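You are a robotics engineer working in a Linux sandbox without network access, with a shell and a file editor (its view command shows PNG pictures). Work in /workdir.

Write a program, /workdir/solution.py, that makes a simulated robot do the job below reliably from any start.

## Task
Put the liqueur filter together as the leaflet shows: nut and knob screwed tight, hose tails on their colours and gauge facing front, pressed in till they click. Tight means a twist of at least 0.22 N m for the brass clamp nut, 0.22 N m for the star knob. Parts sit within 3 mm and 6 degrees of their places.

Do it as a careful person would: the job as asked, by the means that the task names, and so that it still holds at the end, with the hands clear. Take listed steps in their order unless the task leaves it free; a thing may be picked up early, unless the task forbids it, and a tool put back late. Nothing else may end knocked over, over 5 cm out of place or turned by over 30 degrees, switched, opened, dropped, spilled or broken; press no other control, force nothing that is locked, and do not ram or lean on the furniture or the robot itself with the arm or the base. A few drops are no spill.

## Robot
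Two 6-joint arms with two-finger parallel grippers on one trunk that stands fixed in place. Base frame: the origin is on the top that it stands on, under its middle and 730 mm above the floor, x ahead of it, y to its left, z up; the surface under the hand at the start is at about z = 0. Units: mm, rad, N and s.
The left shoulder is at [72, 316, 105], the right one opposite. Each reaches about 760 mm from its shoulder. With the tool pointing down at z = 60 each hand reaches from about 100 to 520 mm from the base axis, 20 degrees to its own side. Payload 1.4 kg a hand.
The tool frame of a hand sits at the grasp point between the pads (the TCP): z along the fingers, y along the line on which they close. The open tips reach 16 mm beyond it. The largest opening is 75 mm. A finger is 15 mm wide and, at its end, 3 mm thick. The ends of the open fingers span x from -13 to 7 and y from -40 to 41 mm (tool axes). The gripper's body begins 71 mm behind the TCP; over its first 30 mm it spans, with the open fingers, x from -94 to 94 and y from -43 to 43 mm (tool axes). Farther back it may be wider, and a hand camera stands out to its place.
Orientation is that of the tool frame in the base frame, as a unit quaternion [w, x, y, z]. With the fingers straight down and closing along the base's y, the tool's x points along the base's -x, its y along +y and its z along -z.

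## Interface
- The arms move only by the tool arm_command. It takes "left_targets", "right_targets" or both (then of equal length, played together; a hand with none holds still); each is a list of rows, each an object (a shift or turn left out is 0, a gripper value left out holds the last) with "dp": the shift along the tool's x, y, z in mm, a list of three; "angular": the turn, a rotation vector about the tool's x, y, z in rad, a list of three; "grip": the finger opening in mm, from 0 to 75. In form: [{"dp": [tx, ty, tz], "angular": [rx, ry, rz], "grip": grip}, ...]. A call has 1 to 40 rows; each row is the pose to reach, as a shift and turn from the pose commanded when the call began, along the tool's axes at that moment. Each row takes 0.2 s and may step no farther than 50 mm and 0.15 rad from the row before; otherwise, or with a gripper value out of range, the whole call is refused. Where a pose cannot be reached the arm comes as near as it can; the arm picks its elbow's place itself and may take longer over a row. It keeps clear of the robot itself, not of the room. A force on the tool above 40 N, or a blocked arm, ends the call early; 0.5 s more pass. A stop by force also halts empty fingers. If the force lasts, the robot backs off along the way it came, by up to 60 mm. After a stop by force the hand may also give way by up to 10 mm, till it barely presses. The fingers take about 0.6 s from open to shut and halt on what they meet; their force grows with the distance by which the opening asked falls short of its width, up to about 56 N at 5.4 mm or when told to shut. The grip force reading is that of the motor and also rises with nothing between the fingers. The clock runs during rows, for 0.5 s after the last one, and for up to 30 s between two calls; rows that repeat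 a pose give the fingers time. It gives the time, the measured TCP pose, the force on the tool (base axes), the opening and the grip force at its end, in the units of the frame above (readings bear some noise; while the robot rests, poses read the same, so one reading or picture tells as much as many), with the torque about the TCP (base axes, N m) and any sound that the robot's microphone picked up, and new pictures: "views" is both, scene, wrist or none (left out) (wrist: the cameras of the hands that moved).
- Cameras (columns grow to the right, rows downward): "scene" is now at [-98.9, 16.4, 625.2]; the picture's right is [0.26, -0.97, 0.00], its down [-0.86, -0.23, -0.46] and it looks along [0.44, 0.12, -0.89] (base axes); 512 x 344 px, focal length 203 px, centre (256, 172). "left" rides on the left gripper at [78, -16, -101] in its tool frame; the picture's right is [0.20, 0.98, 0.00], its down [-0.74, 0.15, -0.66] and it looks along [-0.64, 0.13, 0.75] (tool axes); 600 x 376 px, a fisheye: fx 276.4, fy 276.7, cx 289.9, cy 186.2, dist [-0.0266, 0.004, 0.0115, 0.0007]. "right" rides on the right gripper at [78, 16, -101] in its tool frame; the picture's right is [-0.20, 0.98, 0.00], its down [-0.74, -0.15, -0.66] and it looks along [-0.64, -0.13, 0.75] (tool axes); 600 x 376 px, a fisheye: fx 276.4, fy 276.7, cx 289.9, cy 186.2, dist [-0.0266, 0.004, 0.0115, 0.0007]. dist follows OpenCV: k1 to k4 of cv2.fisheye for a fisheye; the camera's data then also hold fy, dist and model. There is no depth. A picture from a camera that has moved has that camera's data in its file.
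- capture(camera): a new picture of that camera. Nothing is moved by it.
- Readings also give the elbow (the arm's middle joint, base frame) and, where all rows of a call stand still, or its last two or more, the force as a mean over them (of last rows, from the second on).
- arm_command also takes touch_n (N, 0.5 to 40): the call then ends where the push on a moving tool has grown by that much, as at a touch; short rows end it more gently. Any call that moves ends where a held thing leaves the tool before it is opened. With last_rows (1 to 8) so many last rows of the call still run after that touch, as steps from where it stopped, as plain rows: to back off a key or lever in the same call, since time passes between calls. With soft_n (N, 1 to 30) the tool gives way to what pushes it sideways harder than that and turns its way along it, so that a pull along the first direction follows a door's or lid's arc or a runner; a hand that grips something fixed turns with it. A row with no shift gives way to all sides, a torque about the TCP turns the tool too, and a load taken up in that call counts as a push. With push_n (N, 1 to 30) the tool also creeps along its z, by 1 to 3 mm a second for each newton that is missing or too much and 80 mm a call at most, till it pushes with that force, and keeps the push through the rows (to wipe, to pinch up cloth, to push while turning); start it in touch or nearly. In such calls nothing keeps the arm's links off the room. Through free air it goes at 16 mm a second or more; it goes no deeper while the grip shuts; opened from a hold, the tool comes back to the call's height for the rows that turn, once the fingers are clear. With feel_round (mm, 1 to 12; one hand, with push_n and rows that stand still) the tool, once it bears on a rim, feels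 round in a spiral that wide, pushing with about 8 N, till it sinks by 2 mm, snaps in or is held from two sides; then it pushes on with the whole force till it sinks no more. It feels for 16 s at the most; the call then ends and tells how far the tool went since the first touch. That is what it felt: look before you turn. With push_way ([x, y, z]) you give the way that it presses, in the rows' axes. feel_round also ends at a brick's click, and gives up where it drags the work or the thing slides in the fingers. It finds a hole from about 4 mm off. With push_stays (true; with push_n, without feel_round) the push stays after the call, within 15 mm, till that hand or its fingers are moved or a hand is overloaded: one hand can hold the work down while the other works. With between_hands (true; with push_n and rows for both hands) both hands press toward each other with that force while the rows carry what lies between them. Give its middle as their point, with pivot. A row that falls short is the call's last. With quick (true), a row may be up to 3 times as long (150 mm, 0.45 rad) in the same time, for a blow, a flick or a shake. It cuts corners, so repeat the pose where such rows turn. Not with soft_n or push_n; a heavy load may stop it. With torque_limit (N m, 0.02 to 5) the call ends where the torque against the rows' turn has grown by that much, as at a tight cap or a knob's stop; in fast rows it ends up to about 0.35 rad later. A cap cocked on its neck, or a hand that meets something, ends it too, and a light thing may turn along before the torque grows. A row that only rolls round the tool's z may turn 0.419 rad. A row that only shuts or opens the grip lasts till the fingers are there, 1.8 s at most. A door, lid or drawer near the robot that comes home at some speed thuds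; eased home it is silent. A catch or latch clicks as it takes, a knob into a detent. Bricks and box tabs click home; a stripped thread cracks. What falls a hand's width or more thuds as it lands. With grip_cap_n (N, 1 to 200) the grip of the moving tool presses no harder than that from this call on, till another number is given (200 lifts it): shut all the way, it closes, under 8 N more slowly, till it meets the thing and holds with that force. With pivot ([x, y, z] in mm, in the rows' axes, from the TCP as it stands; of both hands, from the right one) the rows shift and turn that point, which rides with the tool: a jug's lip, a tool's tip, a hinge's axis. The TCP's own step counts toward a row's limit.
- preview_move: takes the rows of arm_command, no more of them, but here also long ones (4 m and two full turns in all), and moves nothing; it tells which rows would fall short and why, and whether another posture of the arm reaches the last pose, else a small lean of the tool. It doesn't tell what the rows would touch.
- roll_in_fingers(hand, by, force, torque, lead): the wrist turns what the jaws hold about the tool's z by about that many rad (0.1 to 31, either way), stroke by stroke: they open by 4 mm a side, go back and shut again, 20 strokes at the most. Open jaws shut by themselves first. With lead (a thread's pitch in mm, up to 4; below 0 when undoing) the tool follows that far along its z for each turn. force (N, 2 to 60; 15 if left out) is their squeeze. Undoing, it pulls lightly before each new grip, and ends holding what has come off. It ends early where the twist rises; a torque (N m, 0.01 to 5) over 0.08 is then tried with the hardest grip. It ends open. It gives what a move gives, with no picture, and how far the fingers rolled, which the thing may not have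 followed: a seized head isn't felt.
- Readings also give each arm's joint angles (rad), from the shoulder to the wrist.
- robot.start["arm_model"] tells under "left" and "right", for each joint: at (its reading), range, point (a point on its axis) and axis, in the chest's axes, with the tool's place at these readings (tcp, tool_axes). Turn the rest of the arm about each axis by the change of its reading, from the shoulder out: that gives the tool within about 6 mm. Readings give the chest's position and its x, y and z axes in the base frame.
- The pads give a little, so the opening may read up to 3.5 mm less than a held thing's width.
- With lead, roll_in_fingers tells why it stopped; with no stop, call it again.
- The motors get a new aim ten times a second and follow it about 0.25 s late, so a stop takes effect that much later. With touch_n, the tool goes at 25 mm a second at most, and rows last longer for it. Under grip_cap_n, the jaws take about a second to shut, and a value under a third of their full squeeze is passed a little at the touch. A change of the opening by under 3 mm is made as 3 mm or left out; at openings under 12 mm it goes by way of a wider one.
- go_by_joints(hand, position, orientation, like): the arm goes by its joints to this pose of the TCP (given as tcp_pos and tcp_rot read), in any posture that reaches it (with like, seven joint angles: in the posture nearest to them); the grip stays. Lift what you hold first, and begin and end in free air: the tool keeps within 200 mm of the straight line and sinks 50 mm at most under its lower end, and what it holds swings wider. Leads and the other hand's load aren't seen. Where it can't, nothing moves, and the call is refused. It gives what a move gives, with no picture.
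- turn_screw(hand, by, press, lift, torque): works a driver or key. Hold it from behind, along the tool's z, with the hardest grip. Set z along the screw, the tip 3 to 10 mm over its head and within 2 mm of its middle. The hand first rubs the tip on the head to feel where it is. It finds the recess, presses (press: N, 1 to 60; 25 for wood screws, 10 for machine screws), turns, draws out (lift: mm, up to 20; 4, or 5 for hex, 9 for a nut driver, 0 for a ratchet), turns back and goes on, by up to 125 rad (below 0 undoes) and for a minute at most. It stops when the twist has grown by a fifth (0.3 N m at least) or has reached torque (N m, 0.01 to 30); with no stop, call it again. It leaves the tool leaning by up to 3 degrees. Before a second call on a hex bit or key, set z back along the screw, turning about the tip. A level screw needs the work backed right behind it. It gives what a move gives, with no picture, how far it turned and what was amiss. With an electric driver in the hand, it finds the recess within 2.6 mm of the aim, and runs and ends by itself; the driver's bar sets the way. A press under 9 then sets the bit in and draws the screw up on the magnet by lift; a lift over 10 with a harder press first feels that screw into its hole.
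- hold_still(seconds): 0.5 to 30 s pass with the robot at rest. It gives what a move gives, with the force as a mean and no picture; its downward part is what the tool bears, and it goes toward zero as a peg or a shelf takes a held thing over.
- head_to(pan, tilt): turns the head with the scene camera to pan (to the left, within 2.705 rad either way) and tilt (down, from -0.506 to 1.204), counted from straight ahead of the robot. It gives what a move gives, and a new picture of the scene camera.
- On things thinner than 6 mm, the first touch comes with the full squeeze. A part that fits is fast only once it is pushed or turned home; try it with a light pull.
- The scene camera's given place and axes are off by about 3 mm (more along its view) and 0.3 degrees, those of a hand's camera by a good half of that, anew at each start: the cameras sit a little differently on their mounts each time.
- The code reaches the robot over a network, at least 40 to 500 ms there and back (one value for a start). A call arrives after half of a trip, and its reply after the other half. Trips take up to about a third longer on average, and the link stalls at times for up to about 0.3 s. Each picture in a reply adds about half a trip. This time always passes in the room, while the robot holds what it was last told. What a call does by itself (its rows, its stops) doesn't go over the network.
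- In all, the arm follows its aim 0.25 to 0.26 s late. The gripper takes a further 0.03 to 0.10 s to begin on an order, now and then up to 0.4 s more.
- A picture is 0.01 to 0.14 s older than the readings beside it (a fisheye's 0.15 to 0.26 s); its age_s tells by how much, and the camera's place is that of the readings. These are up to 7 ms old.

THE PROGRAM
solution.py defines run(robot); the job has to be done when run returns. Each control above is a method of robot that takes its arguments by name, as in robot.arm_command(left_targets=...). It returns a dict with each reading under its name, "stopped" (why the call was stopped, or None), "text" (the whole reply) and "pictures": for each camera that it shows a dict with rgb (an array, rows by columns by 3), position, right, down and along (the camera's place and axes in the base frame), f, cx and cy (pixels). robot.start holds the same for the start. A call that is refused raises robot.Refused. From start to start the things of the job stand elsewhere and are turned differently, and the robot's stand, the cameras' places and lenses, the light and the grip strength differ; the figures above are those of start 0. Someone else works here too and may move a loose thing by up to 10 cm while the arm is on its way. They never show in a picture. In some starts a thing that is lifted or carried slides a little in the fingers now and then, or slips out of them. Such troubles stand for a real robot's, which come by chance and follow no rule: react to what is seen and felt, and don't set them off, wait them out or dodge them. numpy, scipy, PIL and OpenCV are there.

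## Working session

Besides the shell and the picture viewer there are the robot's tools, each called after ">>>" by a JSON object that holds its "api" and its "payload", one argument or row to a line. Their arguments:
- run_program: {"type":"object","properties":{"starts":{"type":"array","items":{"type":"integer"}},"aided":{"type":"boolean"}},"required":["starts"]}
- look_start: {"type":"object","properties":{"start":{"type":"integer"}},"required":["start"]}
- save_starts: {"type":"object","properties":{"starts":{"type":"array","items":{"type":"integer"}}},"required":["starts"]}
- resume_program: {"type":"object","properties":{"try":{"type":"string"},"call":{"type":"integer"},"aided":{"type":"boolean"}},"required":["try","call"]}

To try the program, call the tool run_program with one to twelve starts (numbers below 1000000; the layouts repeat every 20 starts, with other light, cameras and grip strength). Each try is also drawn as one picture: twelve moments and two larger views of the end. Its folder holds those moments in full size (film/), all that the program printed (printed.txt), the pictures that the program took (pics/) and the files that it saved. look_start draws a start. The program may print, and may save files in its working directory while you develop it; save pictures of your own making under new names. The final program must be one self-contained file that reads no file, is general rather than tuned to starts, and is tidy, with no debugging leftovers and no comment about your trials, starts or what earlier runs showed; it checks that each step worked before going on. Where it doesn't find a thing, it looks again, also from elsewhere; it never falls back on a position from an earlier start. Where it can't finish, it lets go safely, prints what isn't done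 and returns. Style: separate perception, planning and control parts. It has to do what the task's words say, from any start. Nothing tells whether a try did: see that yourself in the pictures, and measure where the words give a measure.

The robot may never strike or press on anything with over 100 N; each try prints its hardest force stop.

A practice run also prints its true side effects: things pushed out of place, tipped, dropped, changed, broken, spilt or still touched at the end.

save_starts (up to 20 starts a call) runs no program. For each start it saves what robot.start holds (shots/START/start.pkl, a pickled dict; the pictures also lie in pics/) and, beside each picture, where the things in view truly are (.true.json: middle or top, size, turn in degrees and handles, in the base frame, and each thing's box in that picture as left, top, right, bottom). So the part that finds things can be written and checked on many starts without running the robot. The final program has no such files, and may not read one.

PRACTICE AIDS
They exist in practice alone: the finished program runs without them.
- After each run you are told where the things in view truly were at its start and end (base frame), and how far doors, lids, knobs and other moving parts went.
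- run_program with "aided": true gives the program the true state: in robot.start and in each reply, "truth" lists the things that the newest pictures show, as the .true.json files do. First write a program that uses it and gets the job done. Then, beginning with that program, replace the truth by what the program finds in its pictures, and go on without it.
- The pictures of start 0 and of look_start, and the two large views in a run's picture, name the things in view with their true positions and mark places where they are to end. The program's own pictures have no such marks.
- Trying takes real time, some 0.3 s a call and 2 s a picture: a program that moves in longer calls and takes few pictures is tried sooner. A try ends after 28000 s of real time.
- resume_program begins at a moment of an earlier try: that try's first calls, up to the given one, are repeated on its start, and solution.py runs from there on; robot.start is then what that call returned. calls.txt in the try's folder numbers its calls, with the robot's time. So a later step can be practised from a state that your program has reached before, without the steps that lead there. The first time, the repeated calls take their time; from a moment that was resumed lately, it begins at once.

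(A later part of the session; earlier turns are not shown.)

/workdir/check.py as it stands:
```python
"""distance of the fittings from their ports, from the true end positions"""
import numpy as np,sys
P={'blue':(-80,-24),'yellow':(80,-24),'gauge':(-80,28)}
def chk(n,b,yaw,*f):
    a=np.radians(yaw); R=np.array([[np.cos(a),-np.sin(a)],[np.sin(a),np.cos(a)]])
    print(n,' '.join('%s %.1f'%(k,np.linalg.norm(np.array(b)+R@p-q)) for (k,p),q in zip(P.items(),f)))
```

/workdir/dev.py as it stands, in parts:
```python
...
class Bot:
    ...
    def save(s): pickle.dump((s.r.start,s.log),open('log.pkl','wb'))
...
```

View /tmp/stop1033.png

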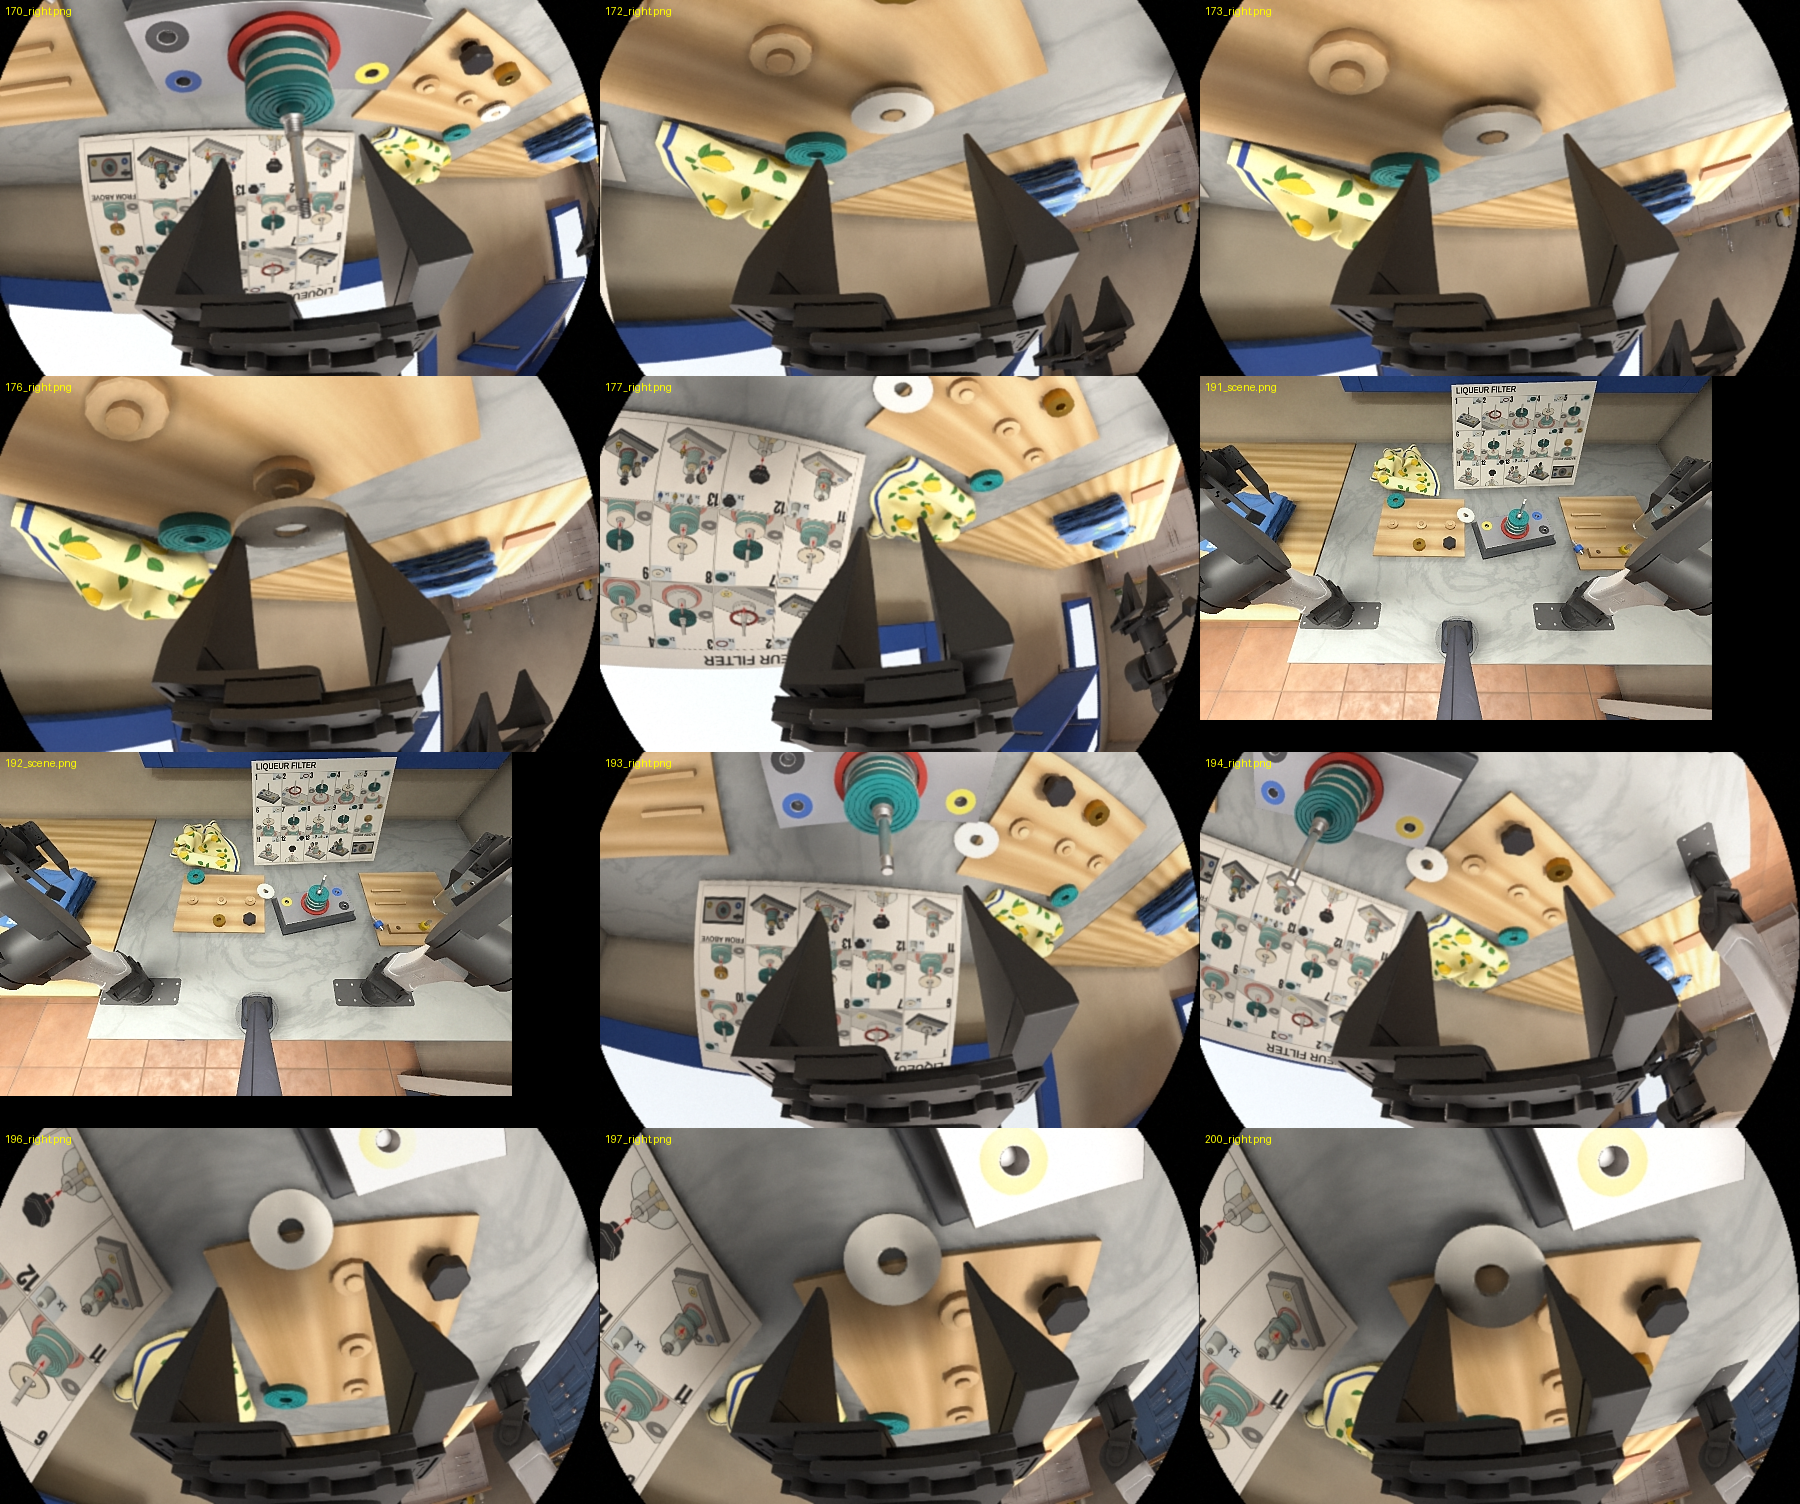

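>>> {"api": "run_program", "payload": {
  "starts": [1036,1037,1038,1039]
}}

```text
start 1036: the program ran to its end; ended at 1738 s after 476 calls; force stops 0; side effects: none; picture: runs/064_start1036/film.png
truly, at the start (base frame, mm): filter base middle [342.0, -195.0, 81.0], turned 45.0 degrees; drain disc middle [346.0, 286.0, 5.0], turned -49.0 degrees; filter pad middle [337.0, 194.0, 18.0], turned 90.0 degrees; drain disc middle [411.0, 104.0, 13.0], turned 90.0 degrees; filter pad middle [336.0, 104.0, 18.0], turned 90.0 degrees; drain disc middle [411.0, 14.0, 13.0], turned 90.0 degrees; filter pad middle [336.0, 14.0, 18.0], turned 90.0 degrees; drain disc middle [120.0, 64.0, 5.0], turned 171.0 degrees; bowl seal middle [361.0, -425.0, 19.0], turned 92.0 degrees; filter bowl middle [406.0, -599.0, 60.0], turned 41.0 degrees; brass clamp nut middle [261.0, 104.0, 15.0], turned 90.0 degrees; star knob middle [261.0, 14.0, 21.0], turned 90.0 degrees; blue hose tail middle [242.0, -375.0, 20.0], turned 0.0 degrees; yellow hose tail middle [248.0, -492.0, 33.0], turned -88.0 degrees; pressure gauge middle [251.0, -562.0, 44.0], turned -88.0 degrees; filter leaflet middle [613.0, -250.0, 133.0], turned -93.0 degrees
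truly, at the end (base frame, mm): filter base middle [324.0, -194.0, 81.0], turned 44.0 degrees; drain disc middle [325.0, -195.0, 99.0], turned -86.0 degrees; filter pad middle [324.0, -194.0, 92.0], turned 64.0 degrees; drain disc middle [325.0, -195.0, 85.0], turned 71.0 degrees; filter pad middle [324.0, -194.0, 78.0], turned 61.0 degrees; drain disc middle [323.0, -194.0, 57.0], turned 73.0 degrees; filter pad middle [325.0, -194.0, 64.0], turned 49.0 degrees; drain disc middle [324.0, -194.0, 71.0], turned 94.0 degrees; bowl seal middle [324.0, -195.0, 42.0], turned 125.0 degrees; filter bowl middle [324.0, -195.0, 97.0], turned 114.0 degrees; brass clamp nut middle [324.0, -194.0, 111.0], turned 34.0 degrees; star knob middle [324.0, -194.0, 163.0], turned 80.0 degrees; blue hose tail middle [283.0, -267.0, 53.0], turned -76.0 degrees; yellow hose tail middle [398.0, -156.0, 53.0], turned -46.0 degrees; pressure gauge middle [247.0, -229.0, 64.0], turned 44.0 degrees; bowl board middle [333.0, -488.0, 10.0], turned -88.0 degrees
stack drain disc 4: the drain disc did not come up with the hand
press in the blue tail: the blue tail has moved
The filter is put together.

start 1037: the program ran to its end; ended at 1619 s after 481 calls; force stops 1, the hardest at 40 N; side effects: none; picture: runs/064_start1037/film.png
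truly, at the start (base frame, mm): filter base middle [291.0, 148.0, 81.0], turned 136.0 degrees; drain disc middle [367.0, 553.0, 13.0], turned -77.0 degrees; filter pad middle [276.0, 529.0, 18.0], turned 90.0 degrees; drain disc middle [351.0, 439.0, 13.0], turned 90.0 degrees; filter pad middle [276.0, 439.0, 18.0], turned 90.0 degrees; drain disc middle [351.0, 349.0, 13.0], turned 90.0 degrees; filter pad middle [276.0, 349.0, 18.0], turned 90.0 degrees; drain disc middle [8.0, 428.0, 5.0], turned -96.0 degrees; bowl seal middle [311.0, -70.0, 19.0], turned 87.0 degrees; filter bowl middle [341.0, -258.0, 60.0], turned -123.0 degrees; brass clamp nut middle [201.0, 439.0, 15.0], turned 90.0 degrees; star knob middle [182.0, 324.0, 21.0], turned 90.0 degrees; blue hose tail middle [196.0, -58.0, 33.0], turned -93.0 degrees; yellow hose tail middle [193.0, -128.0, 33.0], turned -93.0 degrees; pressure gauge middle [190.0, -197.0, 44.0], turned -93.0 degrees; disc board middle [276.0, 439.0, 11.0], turned -90.0 degrees
truly, at the end (base frame, mm): filter base middle [274.0, 147.0, 81.0], turned 138.0 degrees; drain disc middle [274.0, 147.0, 85.0], turned -142.0 degrees; filter pad middle [274.0, 147.0, 92.0], turned 9.0 degrees; drain disc middle [275.0, 147.0, 71.0], turned 35.0 degrees; filter pad middle [275.0, 146.0, 64.0], turned 40.0 degrees; drain disc middle [274.0, 146.0, 57.0], turned 42.0 degrees; filter pad middle [274.0, 147.0, 78.0], turned 24.0 degrees; drain disc middle [275.0, 146.0, 99.0], turned -143.0 degrees; bowl seal middle [273.0, 148.0, 42.0], turned 109.0 degrees; filter bowl middle [274.0, 146.0, 97.0], turned -18.0 degrees; brass clamp nut middle [274.0, 147.0, 111.0], turned -20.0 degrees; star knob middle [274.0, 147.0, 163.0],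 turned 157.0 degrees; blue hose tail middle [349.0, 110.0, 53.0], turned -133.0 degrees; yellow hose tail middle [231.0, 218.0, 53.0], turned 31.0 degrees; pressure gauge middle [314.0, 72.0, 64.0], turned 137.0 degrees; disc board middle [276.0, 439.0, 11.0], turned -90.0 degrees
put on the bowl: the camera does not find the bowl
The filter is put together.

start 1038: the program ran to its end; ended at 1737 s after 510 calls; force stops 0; side effects: none; picture: runs/064_start1038/film.png
truly, at the start (base frame, mm): filter base middle [348.0, -39.0, 81.0], turned -90.0 degrees; drain disc middle [409.0, 326.0, 13.0], turned 90.0 degrees; filter pad middle [334.0, 326.0, 18.0], turned 90.0 degrees; drain disc middle [409.0, 236.0, 13.0], turned 90.0 degrees; filter pad middle [334.0, 236.0, 18.0], turned 90.0 degrees; drain disc middle [406.0, 138.0, 13.0], turned -90.0 degrees; filter pad middle [335.0, 146.0, 18.0], turned 90.0 degrees; drain disc middle [174.0, 232.0, 5.0], turned -113.0 degrees; bowl seal middle [383.0, -269.0, 19.0], turned 90.0 degrees; filter bowl middle [456.0, -431.0, 60.0], turned 19.0 degrees; brass clamp nut middle [259.0, 235.0, 15.0], turned 90.0 degrees; star knob middle [260.0, 145.0, 21.0], turned 90.0 degrees; blue hose tail middle [280.0, -194.0, 13.0], turned 14.0 degrees; yellow hose tail middle [268.0, -331.0, 33.0], turned -90.0 degrees; pressure gauge middle [268.0, -401.0, 44.0], turned -90.0 degrees; bowl board middle [353.0, -331.0, 10.0], turned -90.0 degrees
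truly, at the end (base frame, mm): filter base middle [348.0, -39.0, 81.0], turned -90.0 degrees; drain disc middle [348.0, -39.0, 71.0], turned 42.0 degrees; filter pad middle [348.0, -39.0, 92.0], turned 27.0 degrees; drain disc middle [349.0, -39.0, 57.0], turned 61.0 degrees; filter pad middle [349.0, -39.0, 78.0], turned 50.0 degrees; drain disc middle [348.0, -39.0, 85.0], turned -109.0 degrees; filter pad middle [349.0, -39.0, 64.0], turned 67.0 degrees; drain disc middle [349.0, -40.0, 99.0], turned 78.0 degrees; bowl seal middle [348.0, -39.0, 42.0], turned 119.0 degrees; filter bowl middle [349.0, -40.0, 97.0], turned 66.0 degrees; brass clamp nut middle [348.0, -39.0, 111.0], turned 5.0 degrees; star knob middle [348.0, -39.0, 163.0], turned 92.0 degrees; blue hose tail middle [325.0, 40.0, 53.0], turned 24.0 degrees; yellow hose tail middle [324.0, -119.0, 53.0], turned -45.0 degrees; pressure gauge middle [377.0, 40.0, 64.0], turned -90.0 degrees; bowl board middle [353.0, -331.0, 10.0], turned -90.0 degrees
The filter is put together.

start 1039: the program ran to its end; ended at 2077 s after 573 calls; force stops 0; side effects: none; picture: runs/064_start1039/film.png
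truly, at the start (base frame, mm): filter base middle [301.0, 168.0, 81.0], turned 1.0 degrees; drain disc middle [352.0, 539.0, 13.0], turned 92.0 degrees; filter pad middle [277.0, 536.0, 18.0], turned 92.0 degrees; drain disc middle [355.0, 449.0, 13.0], turned 92.0 degrees; filter pad middle [281.0, 446.0, 18.0], turned 92.0 degrees; drain disc middle [383.0, 336.0, 13.0], turned -2.0 degrees; filter pad middle [284.0, 356.0, 18.0], turned 92.0 degrees; drain disc middle [28.0, 513.0, 5.0], turned 134.0 degrees; bowl seal middle [333.0, -68.0, 19.0], turned 90.0 degrees; filter bowl middle [413.0, -268.0, 58.0], turned 32.0 degrees; brass clamp nut middle [206.0, 443.0, 15.0], turned 92.0 degrees; star knob middle [209.0, 353.0, 21.0], turned 92.0 degrees; blue hose tail middle [209.0, -14.0, 20.0], turned -29.0 degrees; yellow hose tail middle [218.0, -131.0, 33.0], turned -90.0 degrees; pressure gauge middle [245.0, -265.0, 16.0], turned -17.0 degrees; disc board middle [281.0, 446.0, 11.0], turned -88.0 degrees
truly, at the end (base frame, mm): filter base middle [256.0, 128.0, 81.0], turned 3.0 degrees; drain disc middle [257.0, 129.0, 85.0], turned 7.0 degrees; filter pad middle [257.0, 128.0, 92.0], turned 18.0 degrees; drain disc middle [256.0, 128.0, 71.0], turned 22.0 degrees; filter pad middle [257.0, 129.0, 64.0], turned 24.0 degrees; drain disc middle [256.0, 128.0, 57.0], turned -45.0 degrees; filter pad middle [256.0, 128.0, 78.0], turned 7.0 degrees; drain disc middle [255.0, 129.0, 99.0], turned -11.0 degrees; bowl seal middle [255.0, 128.0, 42.0], turned 105.0 degrees; filter bowl middle [257.0, 129.0, 97.0], turned -140.0 degrees; brass clamp nut middle [256.0, 128.0, 111.0], turned -37.0 degrees; star knob middle [256.0, 128.0, 163.0], turned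 22.0 degrees; blue hose tail middle [178.0, 101.0, 53.0], turned 149.0 degrees; yellow hose tail middle [337.0, 110.0, 53.0], turned -117.0 degrees; pressure gauge middle [174.0, 152.0, 64.0], turned 3.0 degrees; disc board middle [281.0, 446.0, 11.0], turned -88.0 degrees
stack drain disc 3: the left arm was stopped on its way
press in the gauge: the gauge did not come up with the hand
The filter is put together.
```

```bash
cd /workdir; for d in runs/06[1-4]_start10*; do echo "$d: $(cat $d/printed.txt | tr '\n' '|') pics:$(ls $d/pics 2>/dev/null | wc -l)"; done; grep -n "has moved\|does not find\|fingers missed\|missed the" solution.py
```

```text
runs/061_start1020: The filter is put together.| pics:334
runs/061_start1021: stack drain disc 1: the fingers missed the drain disc|The filter is put together.| pics:372
runs/061_start1022: The filter is put together.| pics:314
runs/061_start1023: The filter is put together.| pics:340
runs/061_start1024: press in the yellow tail: the yellow tail did not enter its port|The filter is put together.| pics:388
runs/061_start1025: start the star knob: the star knob has moved|press in the blue tail: the blue tail has moved|The filter is put together.| pics:344
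runs/062_start1026: The filter is put together.| pics:360
runs/062_start1027: press in the gauge: the gauge has moved|press in the gauge: no hand can take the gauge|The filter is put together.| pics:408
runs/062_start1028: The filter is put together.| pics:328
runs/062_start1029: The filter is put together.| pics:292
runs/062_start1030: The filter is put together.| pics:314
runs/062_start1031: The filter is put together.| pics:324
runs/063_start1032: press in the gauge: the gauge has moved|press in the gauge: the camera does not find the gauge|The filter is put together.| pics:338
runs/063_start1033: stack filter pad 3: the right arm was stopped on its way|press in the blue tail: the blue tail has moved|The filter is put together.| pics:344
runs/063_start1034: The filter is put together.| pics:288
runs/063_start1035: The filter is put together.| pics:302
runs/064_start1036: stack drain disc 4: the drain disc did not come up with the hand|press in the blue tail: the blue tail has moved|The filter is put together.| pics:340
runs/064_start1037: put on the bowl: the camera does not find the bowl|The filter is put together.| pics:330
runs/064_start1038: The filter is put together.| pics:336
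runs/064_start1039: stack drain disc 3: the left arm was stopped on its way|press in the gauge: the gauge did not come up with the hand|The filter is put together.| pics:392
2432:        """Looks for a loose part where it should be, or else nearby, and updates its pose. Tells whether it has moved."""
2448:            raise self.world.lose(part, "the camera does not find")
2455:            raise self.world.lose(part, "something has moved")
2564:                raise Trouble(f"the {part.kind.name} has moved")
2580:            raise self.world.lose(part, "the fingers missed")
```

```bash
cd /workdir; python3 -c "
from check import chk
chk(1036,(324,-194),44,(283,-267),(398,-156),(247,-229))
chk(1037,(274,147),138,(349,110),(231,218),(314,72))
chk(1038,(348,-39),-90,(325,40),(324,-119),(377,40))
chk(1039,(256,128),3,(178,101),(337,110),(174,152))
"
cat > /tmp/sheet.py <<'E'
import sys,glob,json
from PIL import Image, ImageDraw
def files(d): return sorted(glob.glob(f'/workdir/runs/{d}/pics/*.png'),key=lambda f:int(f.split('/')[-1].split('_')[0]))
def sheet(fs,out,cols=4,w=450,h=282):
    W=Image.new('RGB',(cols*w,h*((len(fs)+cols-1)//cols)))
    for i,f in enumerate(fs):
        m=Image.open(f).convert('RGB').resize((w,h)); d=ImageDraw.Draw(m); d.rectangle((0,0,150,14),fill='black'); d.text((2,2),f.split('/')[-3][-4:]+' '+f.split('/')[-1],fill='yellow'); W.paste(m,((i%cols)*w,(i//cols)*h))
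    W.save(out)
if __name__=='__main__':
    for d in sys.argv[1:]:
        print(d,' '.join(f.split('/')[-1][:-4].replace('_right','r').replace('_left','l').replace('_scene','S') for f in files(d)))
E
python3 /tmp/sheet.py 064_start1036 064_start1037 064_start1039 063_start1032 062_start1027 061_start1024
```

```text
1036 blue 0.2 yellow 0.4 gauge 0.4
1037 blue 1.4 yellow 0.5 gauge 1.0
1038 blue 1.4 yellow 0.0 gauge 1.4
1039 blue 1.3 yellow 1.8 gauge 0.7
064_start1036 000S 000l 000r 004S 005l 007l 008l 012r 013r 015r 018l 020l 021l 023l 026r 027r 029r 030r 033l 035l 036l 038l 041r 042r 043r 045r 058S 059S 061r 062r 066r 069r 072r 073r 075r 078r 082r 083r 087r 090r 091r 092r 096r 099r 101r 102r 104r 107r 110r 111r 112r 113r 117r 120r 122r 123r 127r 129r 130r 131r 135r 138r 140r 141r 145r 147r 148r 149r 153r 155r 157r 159r 160r 163r 165r 166r 168r 171r 174r 176r 177r 178r 181r 183r 184r 185r 188r 191r 195l 196l 199l 208S 209S 210r 211r 213l 214l 217l 218l 222l 224l 225l 226l 230l 232l 235r 236r 239r 242r 243r 244r 247r 248r 321r 325S 327r 328r 331r 333r 336r 337r 338r 339r 343r 346r 349r 350r 353r 355r 356r 357r 359r 360r 367r 369r 437r 440S 442r 443r 446r 450r 451r 452r 453r 462r 466r 470S 472r 473r 476r 478r 482r 485r 486r 490r 493r 494r 495r 496r 497r 507r 510r 511r 514r 519r 520r 521r 522r 523r 533r
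064_start1037 000S 000l 000r 004S 005l 006l 008l 011r 012r 014r 017l 019l 020l 022l 024r 026r 027r 029r 030l 031l 033l 034l 036l 038l 039l 052S 053S 057l 058l 063l 065l 068l 070l 071l 075l 078l 079l 083l 086l 087l 088l 092l 095l 097l 098l 102l 106l 107l 108l 112l 115l 117l 118l 122l 124l 125l 126l 130l 133l 136l 137l 141l 143l 144l 145l 149l 151l 153l 155l 158l 160l 161l 163l 164l 167l 170l 172l 173l 176l 180l 181l 182l 185l 188l 191l 192l 195l 199l 200l 201l 202l 205l 208l 210l 211l 214l 216l 217l 218l 220l 223l 224l 296l 299S 301r 302r 305r 306r 311r 315l 319S 320S 321l 322l 324l 325l 328l 330l 333l 334l 335l 337l 338l 341l 344l 347l 348l 352l 354l 355l 356l 357l 364l 365l 446l 449S 451r 452r 455r 458r 459r 460r 461r 462r 465r 469r 470r 474r 477r 478r 479r 487r 490l 491l 494l 497l 499l 500l 510l 514l 515l 518l 522l 523l 534l
064_start1039 000S 000l 000r 004S 005l 006l 008l 011r 012r 014r 017l 018l 021r 023r 024r 026r 027l 029l 031l 032l 035r 036r 038r 041l 044l 046l 049r 052l 054l 055l 057r 059r 060r 061r 075S 076S 079l 081l 085l 087l 090l 091l 092l 096l 099l 101l 104l 107l 108l 109l 113l 116l 118l 119l 123l 126l 127l 128l 132l 135l 137l 138l 142l 144l 145l 146l 150l 152l 154l 156l 159l 161l 162l 164l 167l 170l 172l 173l 176l 191S 192S 193l 194l 195l 196l 198l 199l 203l 206l 207l 208l 212l 214l 216l 217l 220l 223l 224l 225l 228l 231l 233l 234l 237l 240l 241l 243l 246l 248l 251l 253l 256l 259l 260l 261l 262l 263l 267l 268l 342l 345S 347r 348r 351r 353r 356r 357r 358r 359r 361r 362r 365r 368r 371l 372l 375l 378l 379l 380l 381l 388l 390l 482l 485S 487r 488r 491r 493r 497r 504l 505l 508l 516S 517S 518r 520l 522r 523r 529l 530l 533l 538l 539l 540l 541l 544l 548l 549l 552l 554l 556l 557l 558l 559l 568l 572r 573r 576r 581r 582r 583r 584r 588r 591l 592l 595l 599l 600l 601l 610l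 613l 614l 617l 621l 622l 631l
063_start1032 000S 000l 000r 004S 005l 007l 008l 011r 013r 014r 017l 020l 021l 023l 026r 027r 029r 030r 032l 033l 035l 036l 040S 044l 045l 050l 052l 055l 056l 058l 062l 065l 067l 071l 073l 074l 076l 080l 083l 086l 087l 091l 093l 095l 096l 100l 103l 105l 106l 110l 113l 114l 115l 119l 122l 124l 125l 129l 131l 132l 133l 137l 139l 143l 144l 147l 151l 152l 153l 157l 159l 161l 162l 166l 168l 169l 170l 174l 176l 178l 179l 183l 185l 186l 187l 188l 192l 194l 197l 198l 201l 204l 205l 206l 207l 208l 211l 212l 285l 288S 290r 291r 294r 296r 299r 300r 302r 303r 306r 309r 313l 314l 317l 319l 324l 326l 327l 331l 333l 334l 335l 336l 337l 344l 346l 414l 417S 420r 421r 425S 427r 428r 432S 433S 434r 435r 438r 439r 442r 446r 447r 448r 449r 453r 457l 458l 461l 464l 465l 466l 467l 478l 482l 483l 486l 490l 491l 492l 493l 494l 503l 508r 509r 512r 515r 516r 517r 518r 528r
062_start1027 000S 000l 000r 004S 005l 007l 008l 011r 012r 013r 016l 018l 019l 021l 023r 025r 026r 028r 031l 032l 033l 035l 038r 039r 040r 044l 045l 047l 048l 049l 051l 052l 053l 056r 058r 059r 060r 062r 063r 064r 065r 080S 081S 083r 084r 088r 090r 093r 094r 095r 099r 102r 104r 105r 109r 111r 112r 113r 117r 120r 122r 123r 127r 129r 130r 131r 135r 137r 142l 143l 146l 149l 150l 151l 152l 153l 157l 160l 163l 164l 167l 170l 171l 172l 173l 177l 179l 181l 182l 186l 188l 189l 190l 191l 192l 196l 198l 200l 201l 205l 207l 208l 209l 210l 214l 216l 219l 220l 223l 227l 228l 229l 232l 234l 239r 240r 243r 246r 247r 248r 249r 253r 254r 326r 329S 331r 332r 333r 336r 338r 341r 342r 343r 344r 348r 351r 354r 355r 358r 360r 361r 369r 370r 437r 439S 442r 443r 446r 449r 454r 459r 460r 465S 468S 469S 470r 471r 474r 475r 478r 482r 483r 484r 485r 488r 493l 494l 497l 500l 501l 502l 503l 504l 515l 520r 521r 524r 526r 530r 534l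 535l 538l 541l 542l 543l 545l 546l 551l 555r 556r 559r 562r 563r 564r 565r 566r 577r 580r 581r 584r 587r 588r 589r 598r
061_start1024 000S 000l 000r 004S 005l 007l 008l 011r 012r 013r 018l 020l 021l 023l 025r 027r 028r 030r 032l 034l 035l 037l 040r 041r 044l 061S 062S 066l 067l 068l 072l 075l 077l 079l 082l 085l 086l 090l 092l 093l 095l 099l 101l 103l 105l 108l 111l 112l 113l 114l 118l 121l 123l 124l 128l 131l 132l 133l 137l 140l 142l 143l 147l 149l 150l 151l 155l 157l 159l 161l 164l 166l 167l 168l 170l 173l 176l 178l 179l 182l 184l 186l 187l 190l 193l 196l 197l 200l 202l 204l 205l 208l 211l 214l 215l 218l 220l 221l 222l 224l 225l 226l 229l 230l 305l 308S 310r 311r 314r 316r 319r 320r 321r 322r 326r 329r 332l 333l 336l 338l 340l 347l 349l 419l 422S 424r 425r 428r 431r 432r 433r 434r 437r 440l 441l 445l 448l 449l 450l 451l 452l 460l 463l 464l 467l 473l 474l 475l 480l 483l 484l 487l 489l 490l 501l 504r 505r 508r 512r 513r 514r 520r 521r 522r 523r 528r 529r 530r 531r 536r 537r 542r 543r 544r 550r 551r 552r 553r 554r 564r 565S 568r 569r 570r 571r 572r 577r 580r 581r 584r 588r 589r 590r 601r
```

View /workdir/runs/064_start1037/film.png

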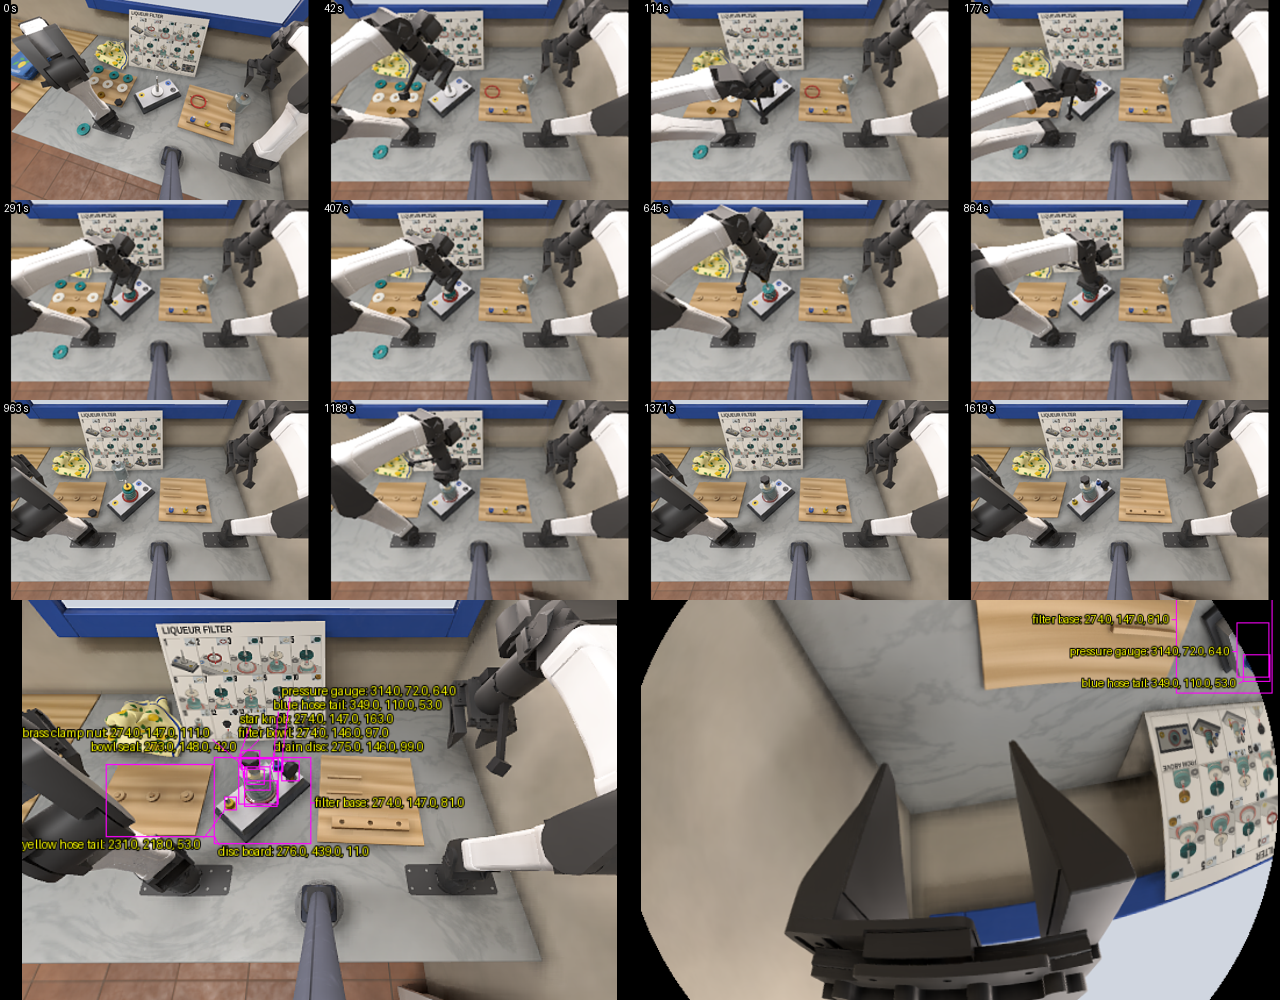

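```bash
cd /tmp; python3 - <<'E'
from sheet import *
def pick(d,ns): return [f for f in files(d) if int(f.split('/')[-1].split('_')[0]) in ns]
sheet(pick('064_start1036',[195,196,199,208])+pick('064_start1039',[172,173,176,191])+pick('064_start1039',[504,505,508,516])+pick('064_start1037',[306,311,315,319])+pick('064_start1037',[321,322,324,325]),'/tmp/a.png')
sheet(pick('063_start1032',[417,420,421,425,427,428,432,434])+pick('062_start1027',[442,446,449,454,459,460,465,468])+pick('061_start1024',[522,537,554,564]),'/tmp/b.png')
E
```

```text
(no output)
```

View /tmp/a.png

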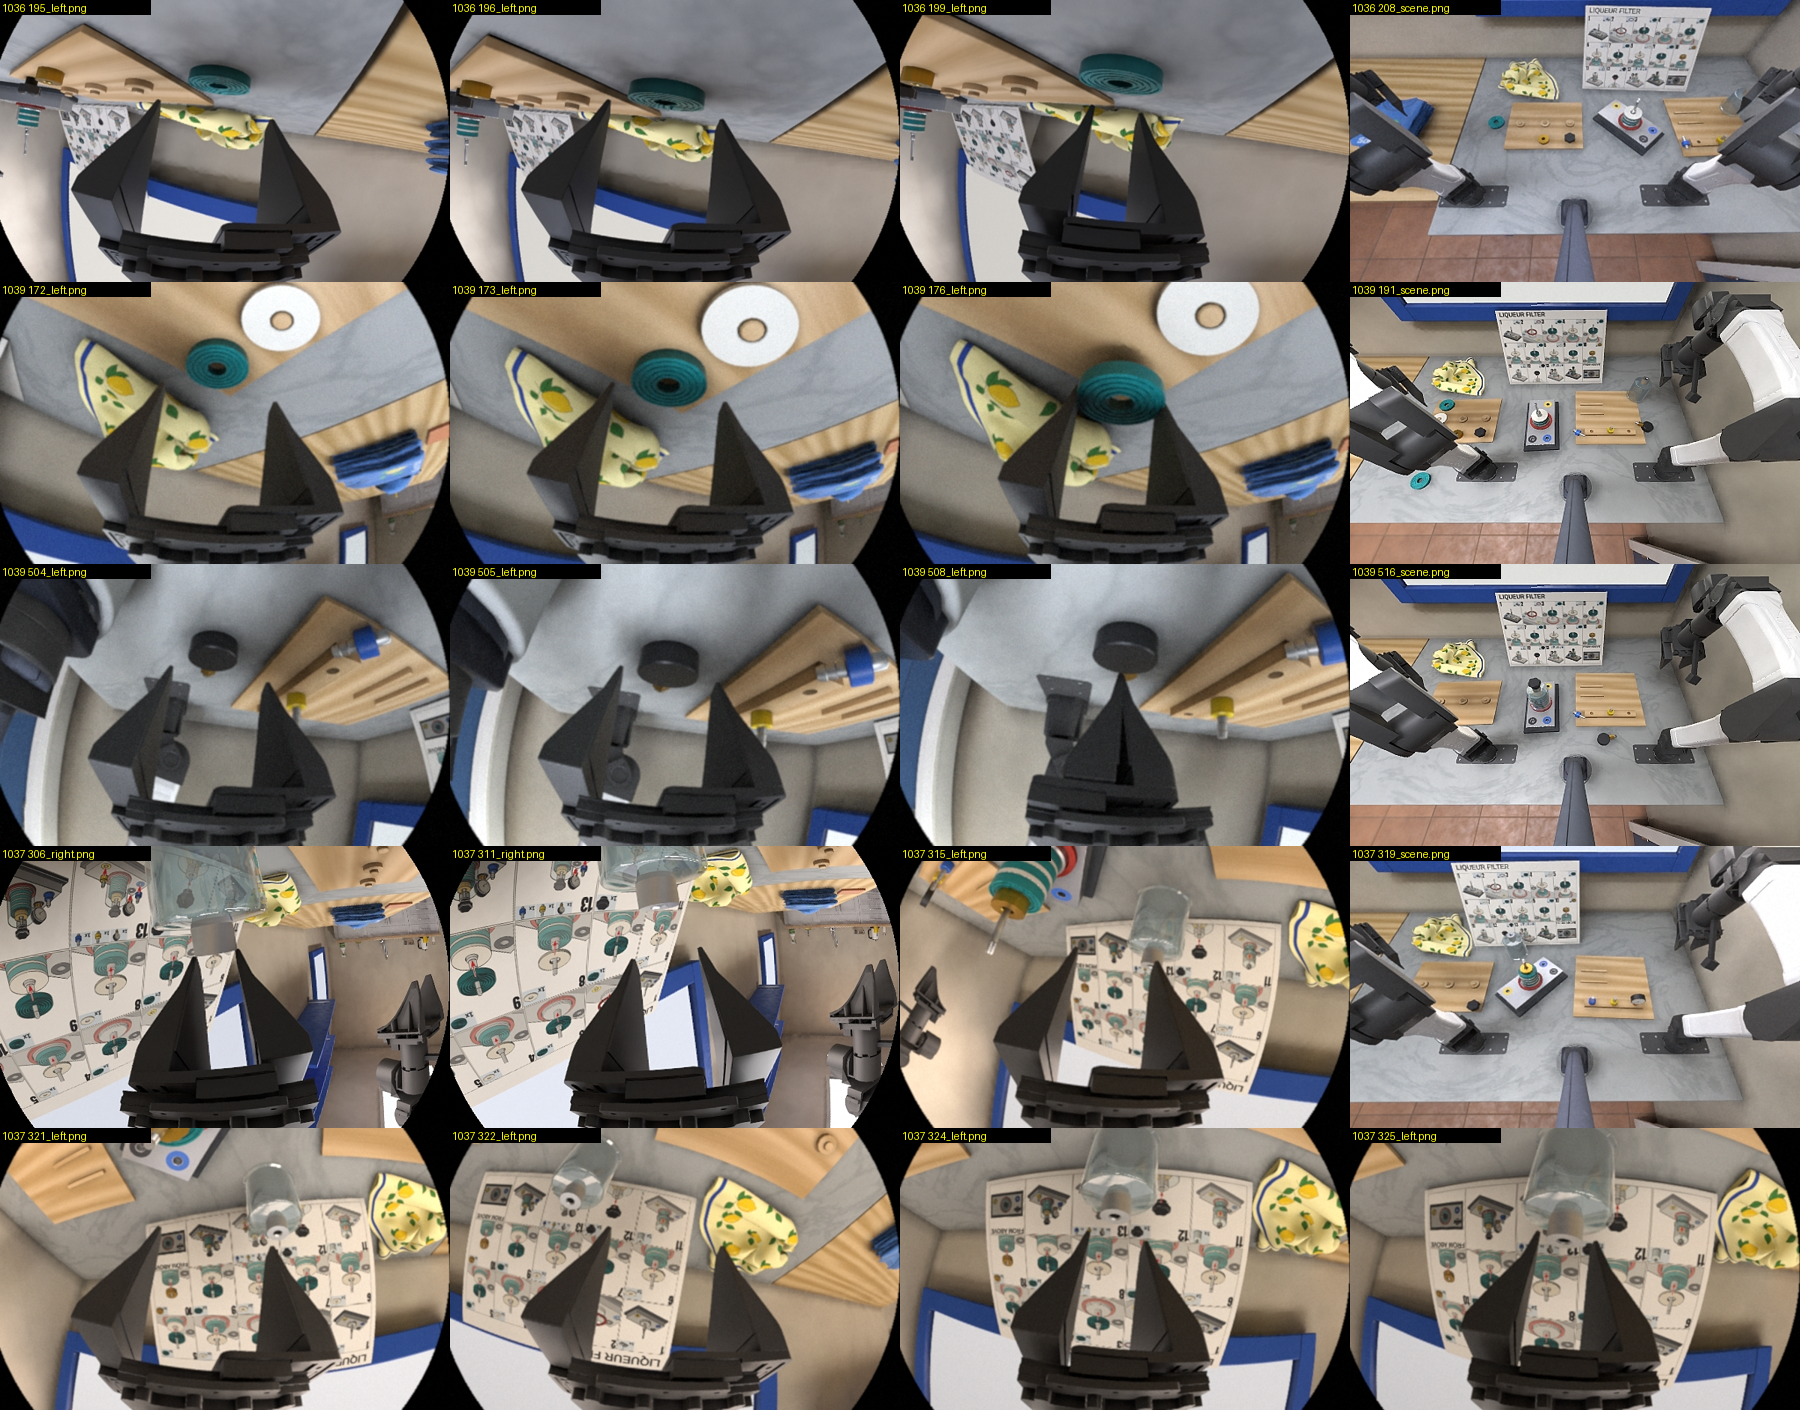

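View /tmp/b.png

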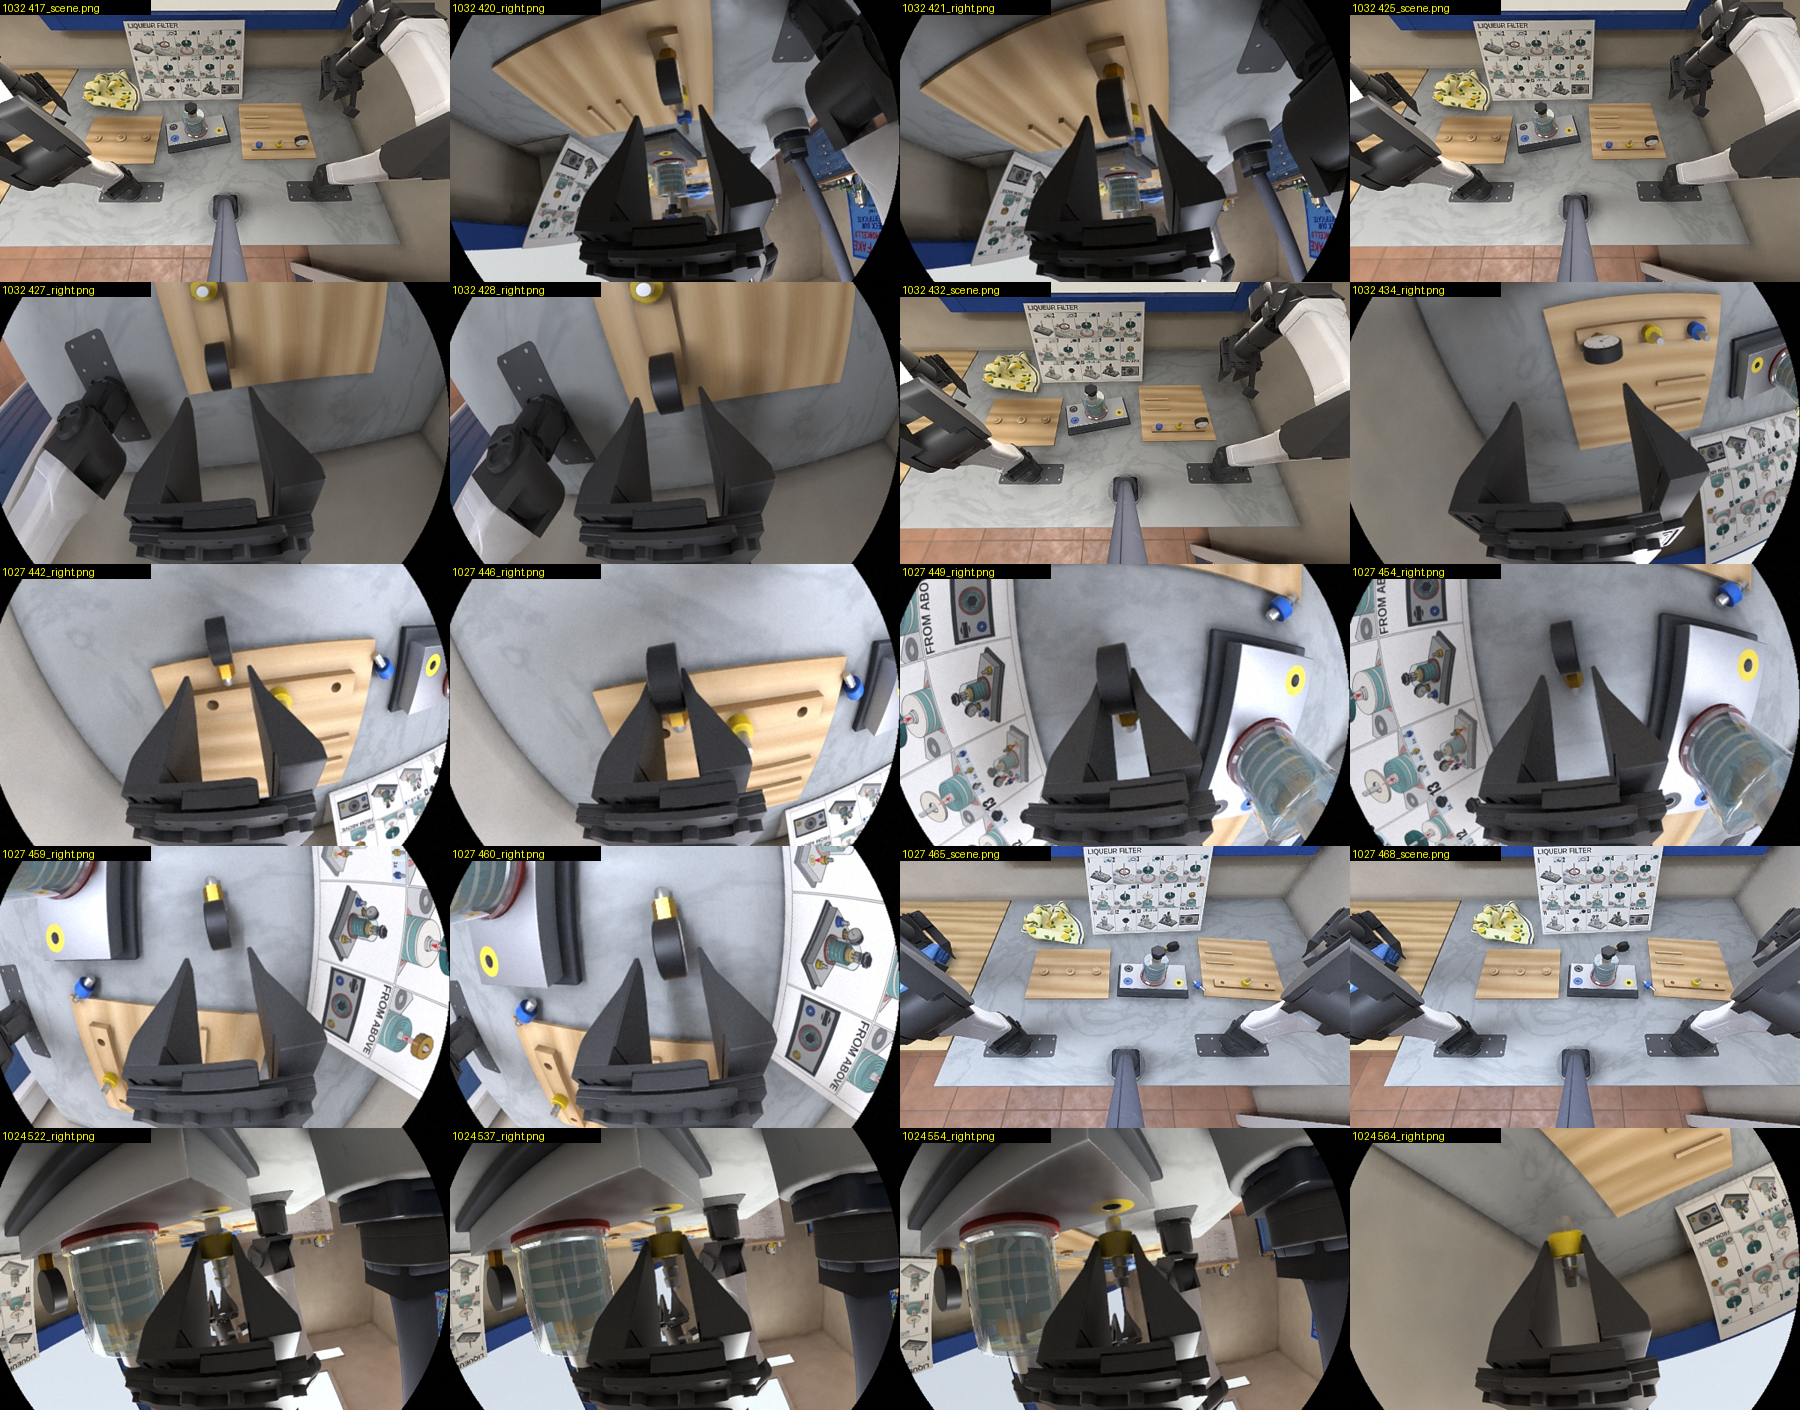

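```bash
cd /workdir; cmp solution.py runs/064_start1039/solution.py && cmp solution.py runs/061_start1020/solution.py && python3 -c "import ast;ast.parse(open('solution.py').read());print('final file is the tested one')"
```

```text
final file is the tested one
```

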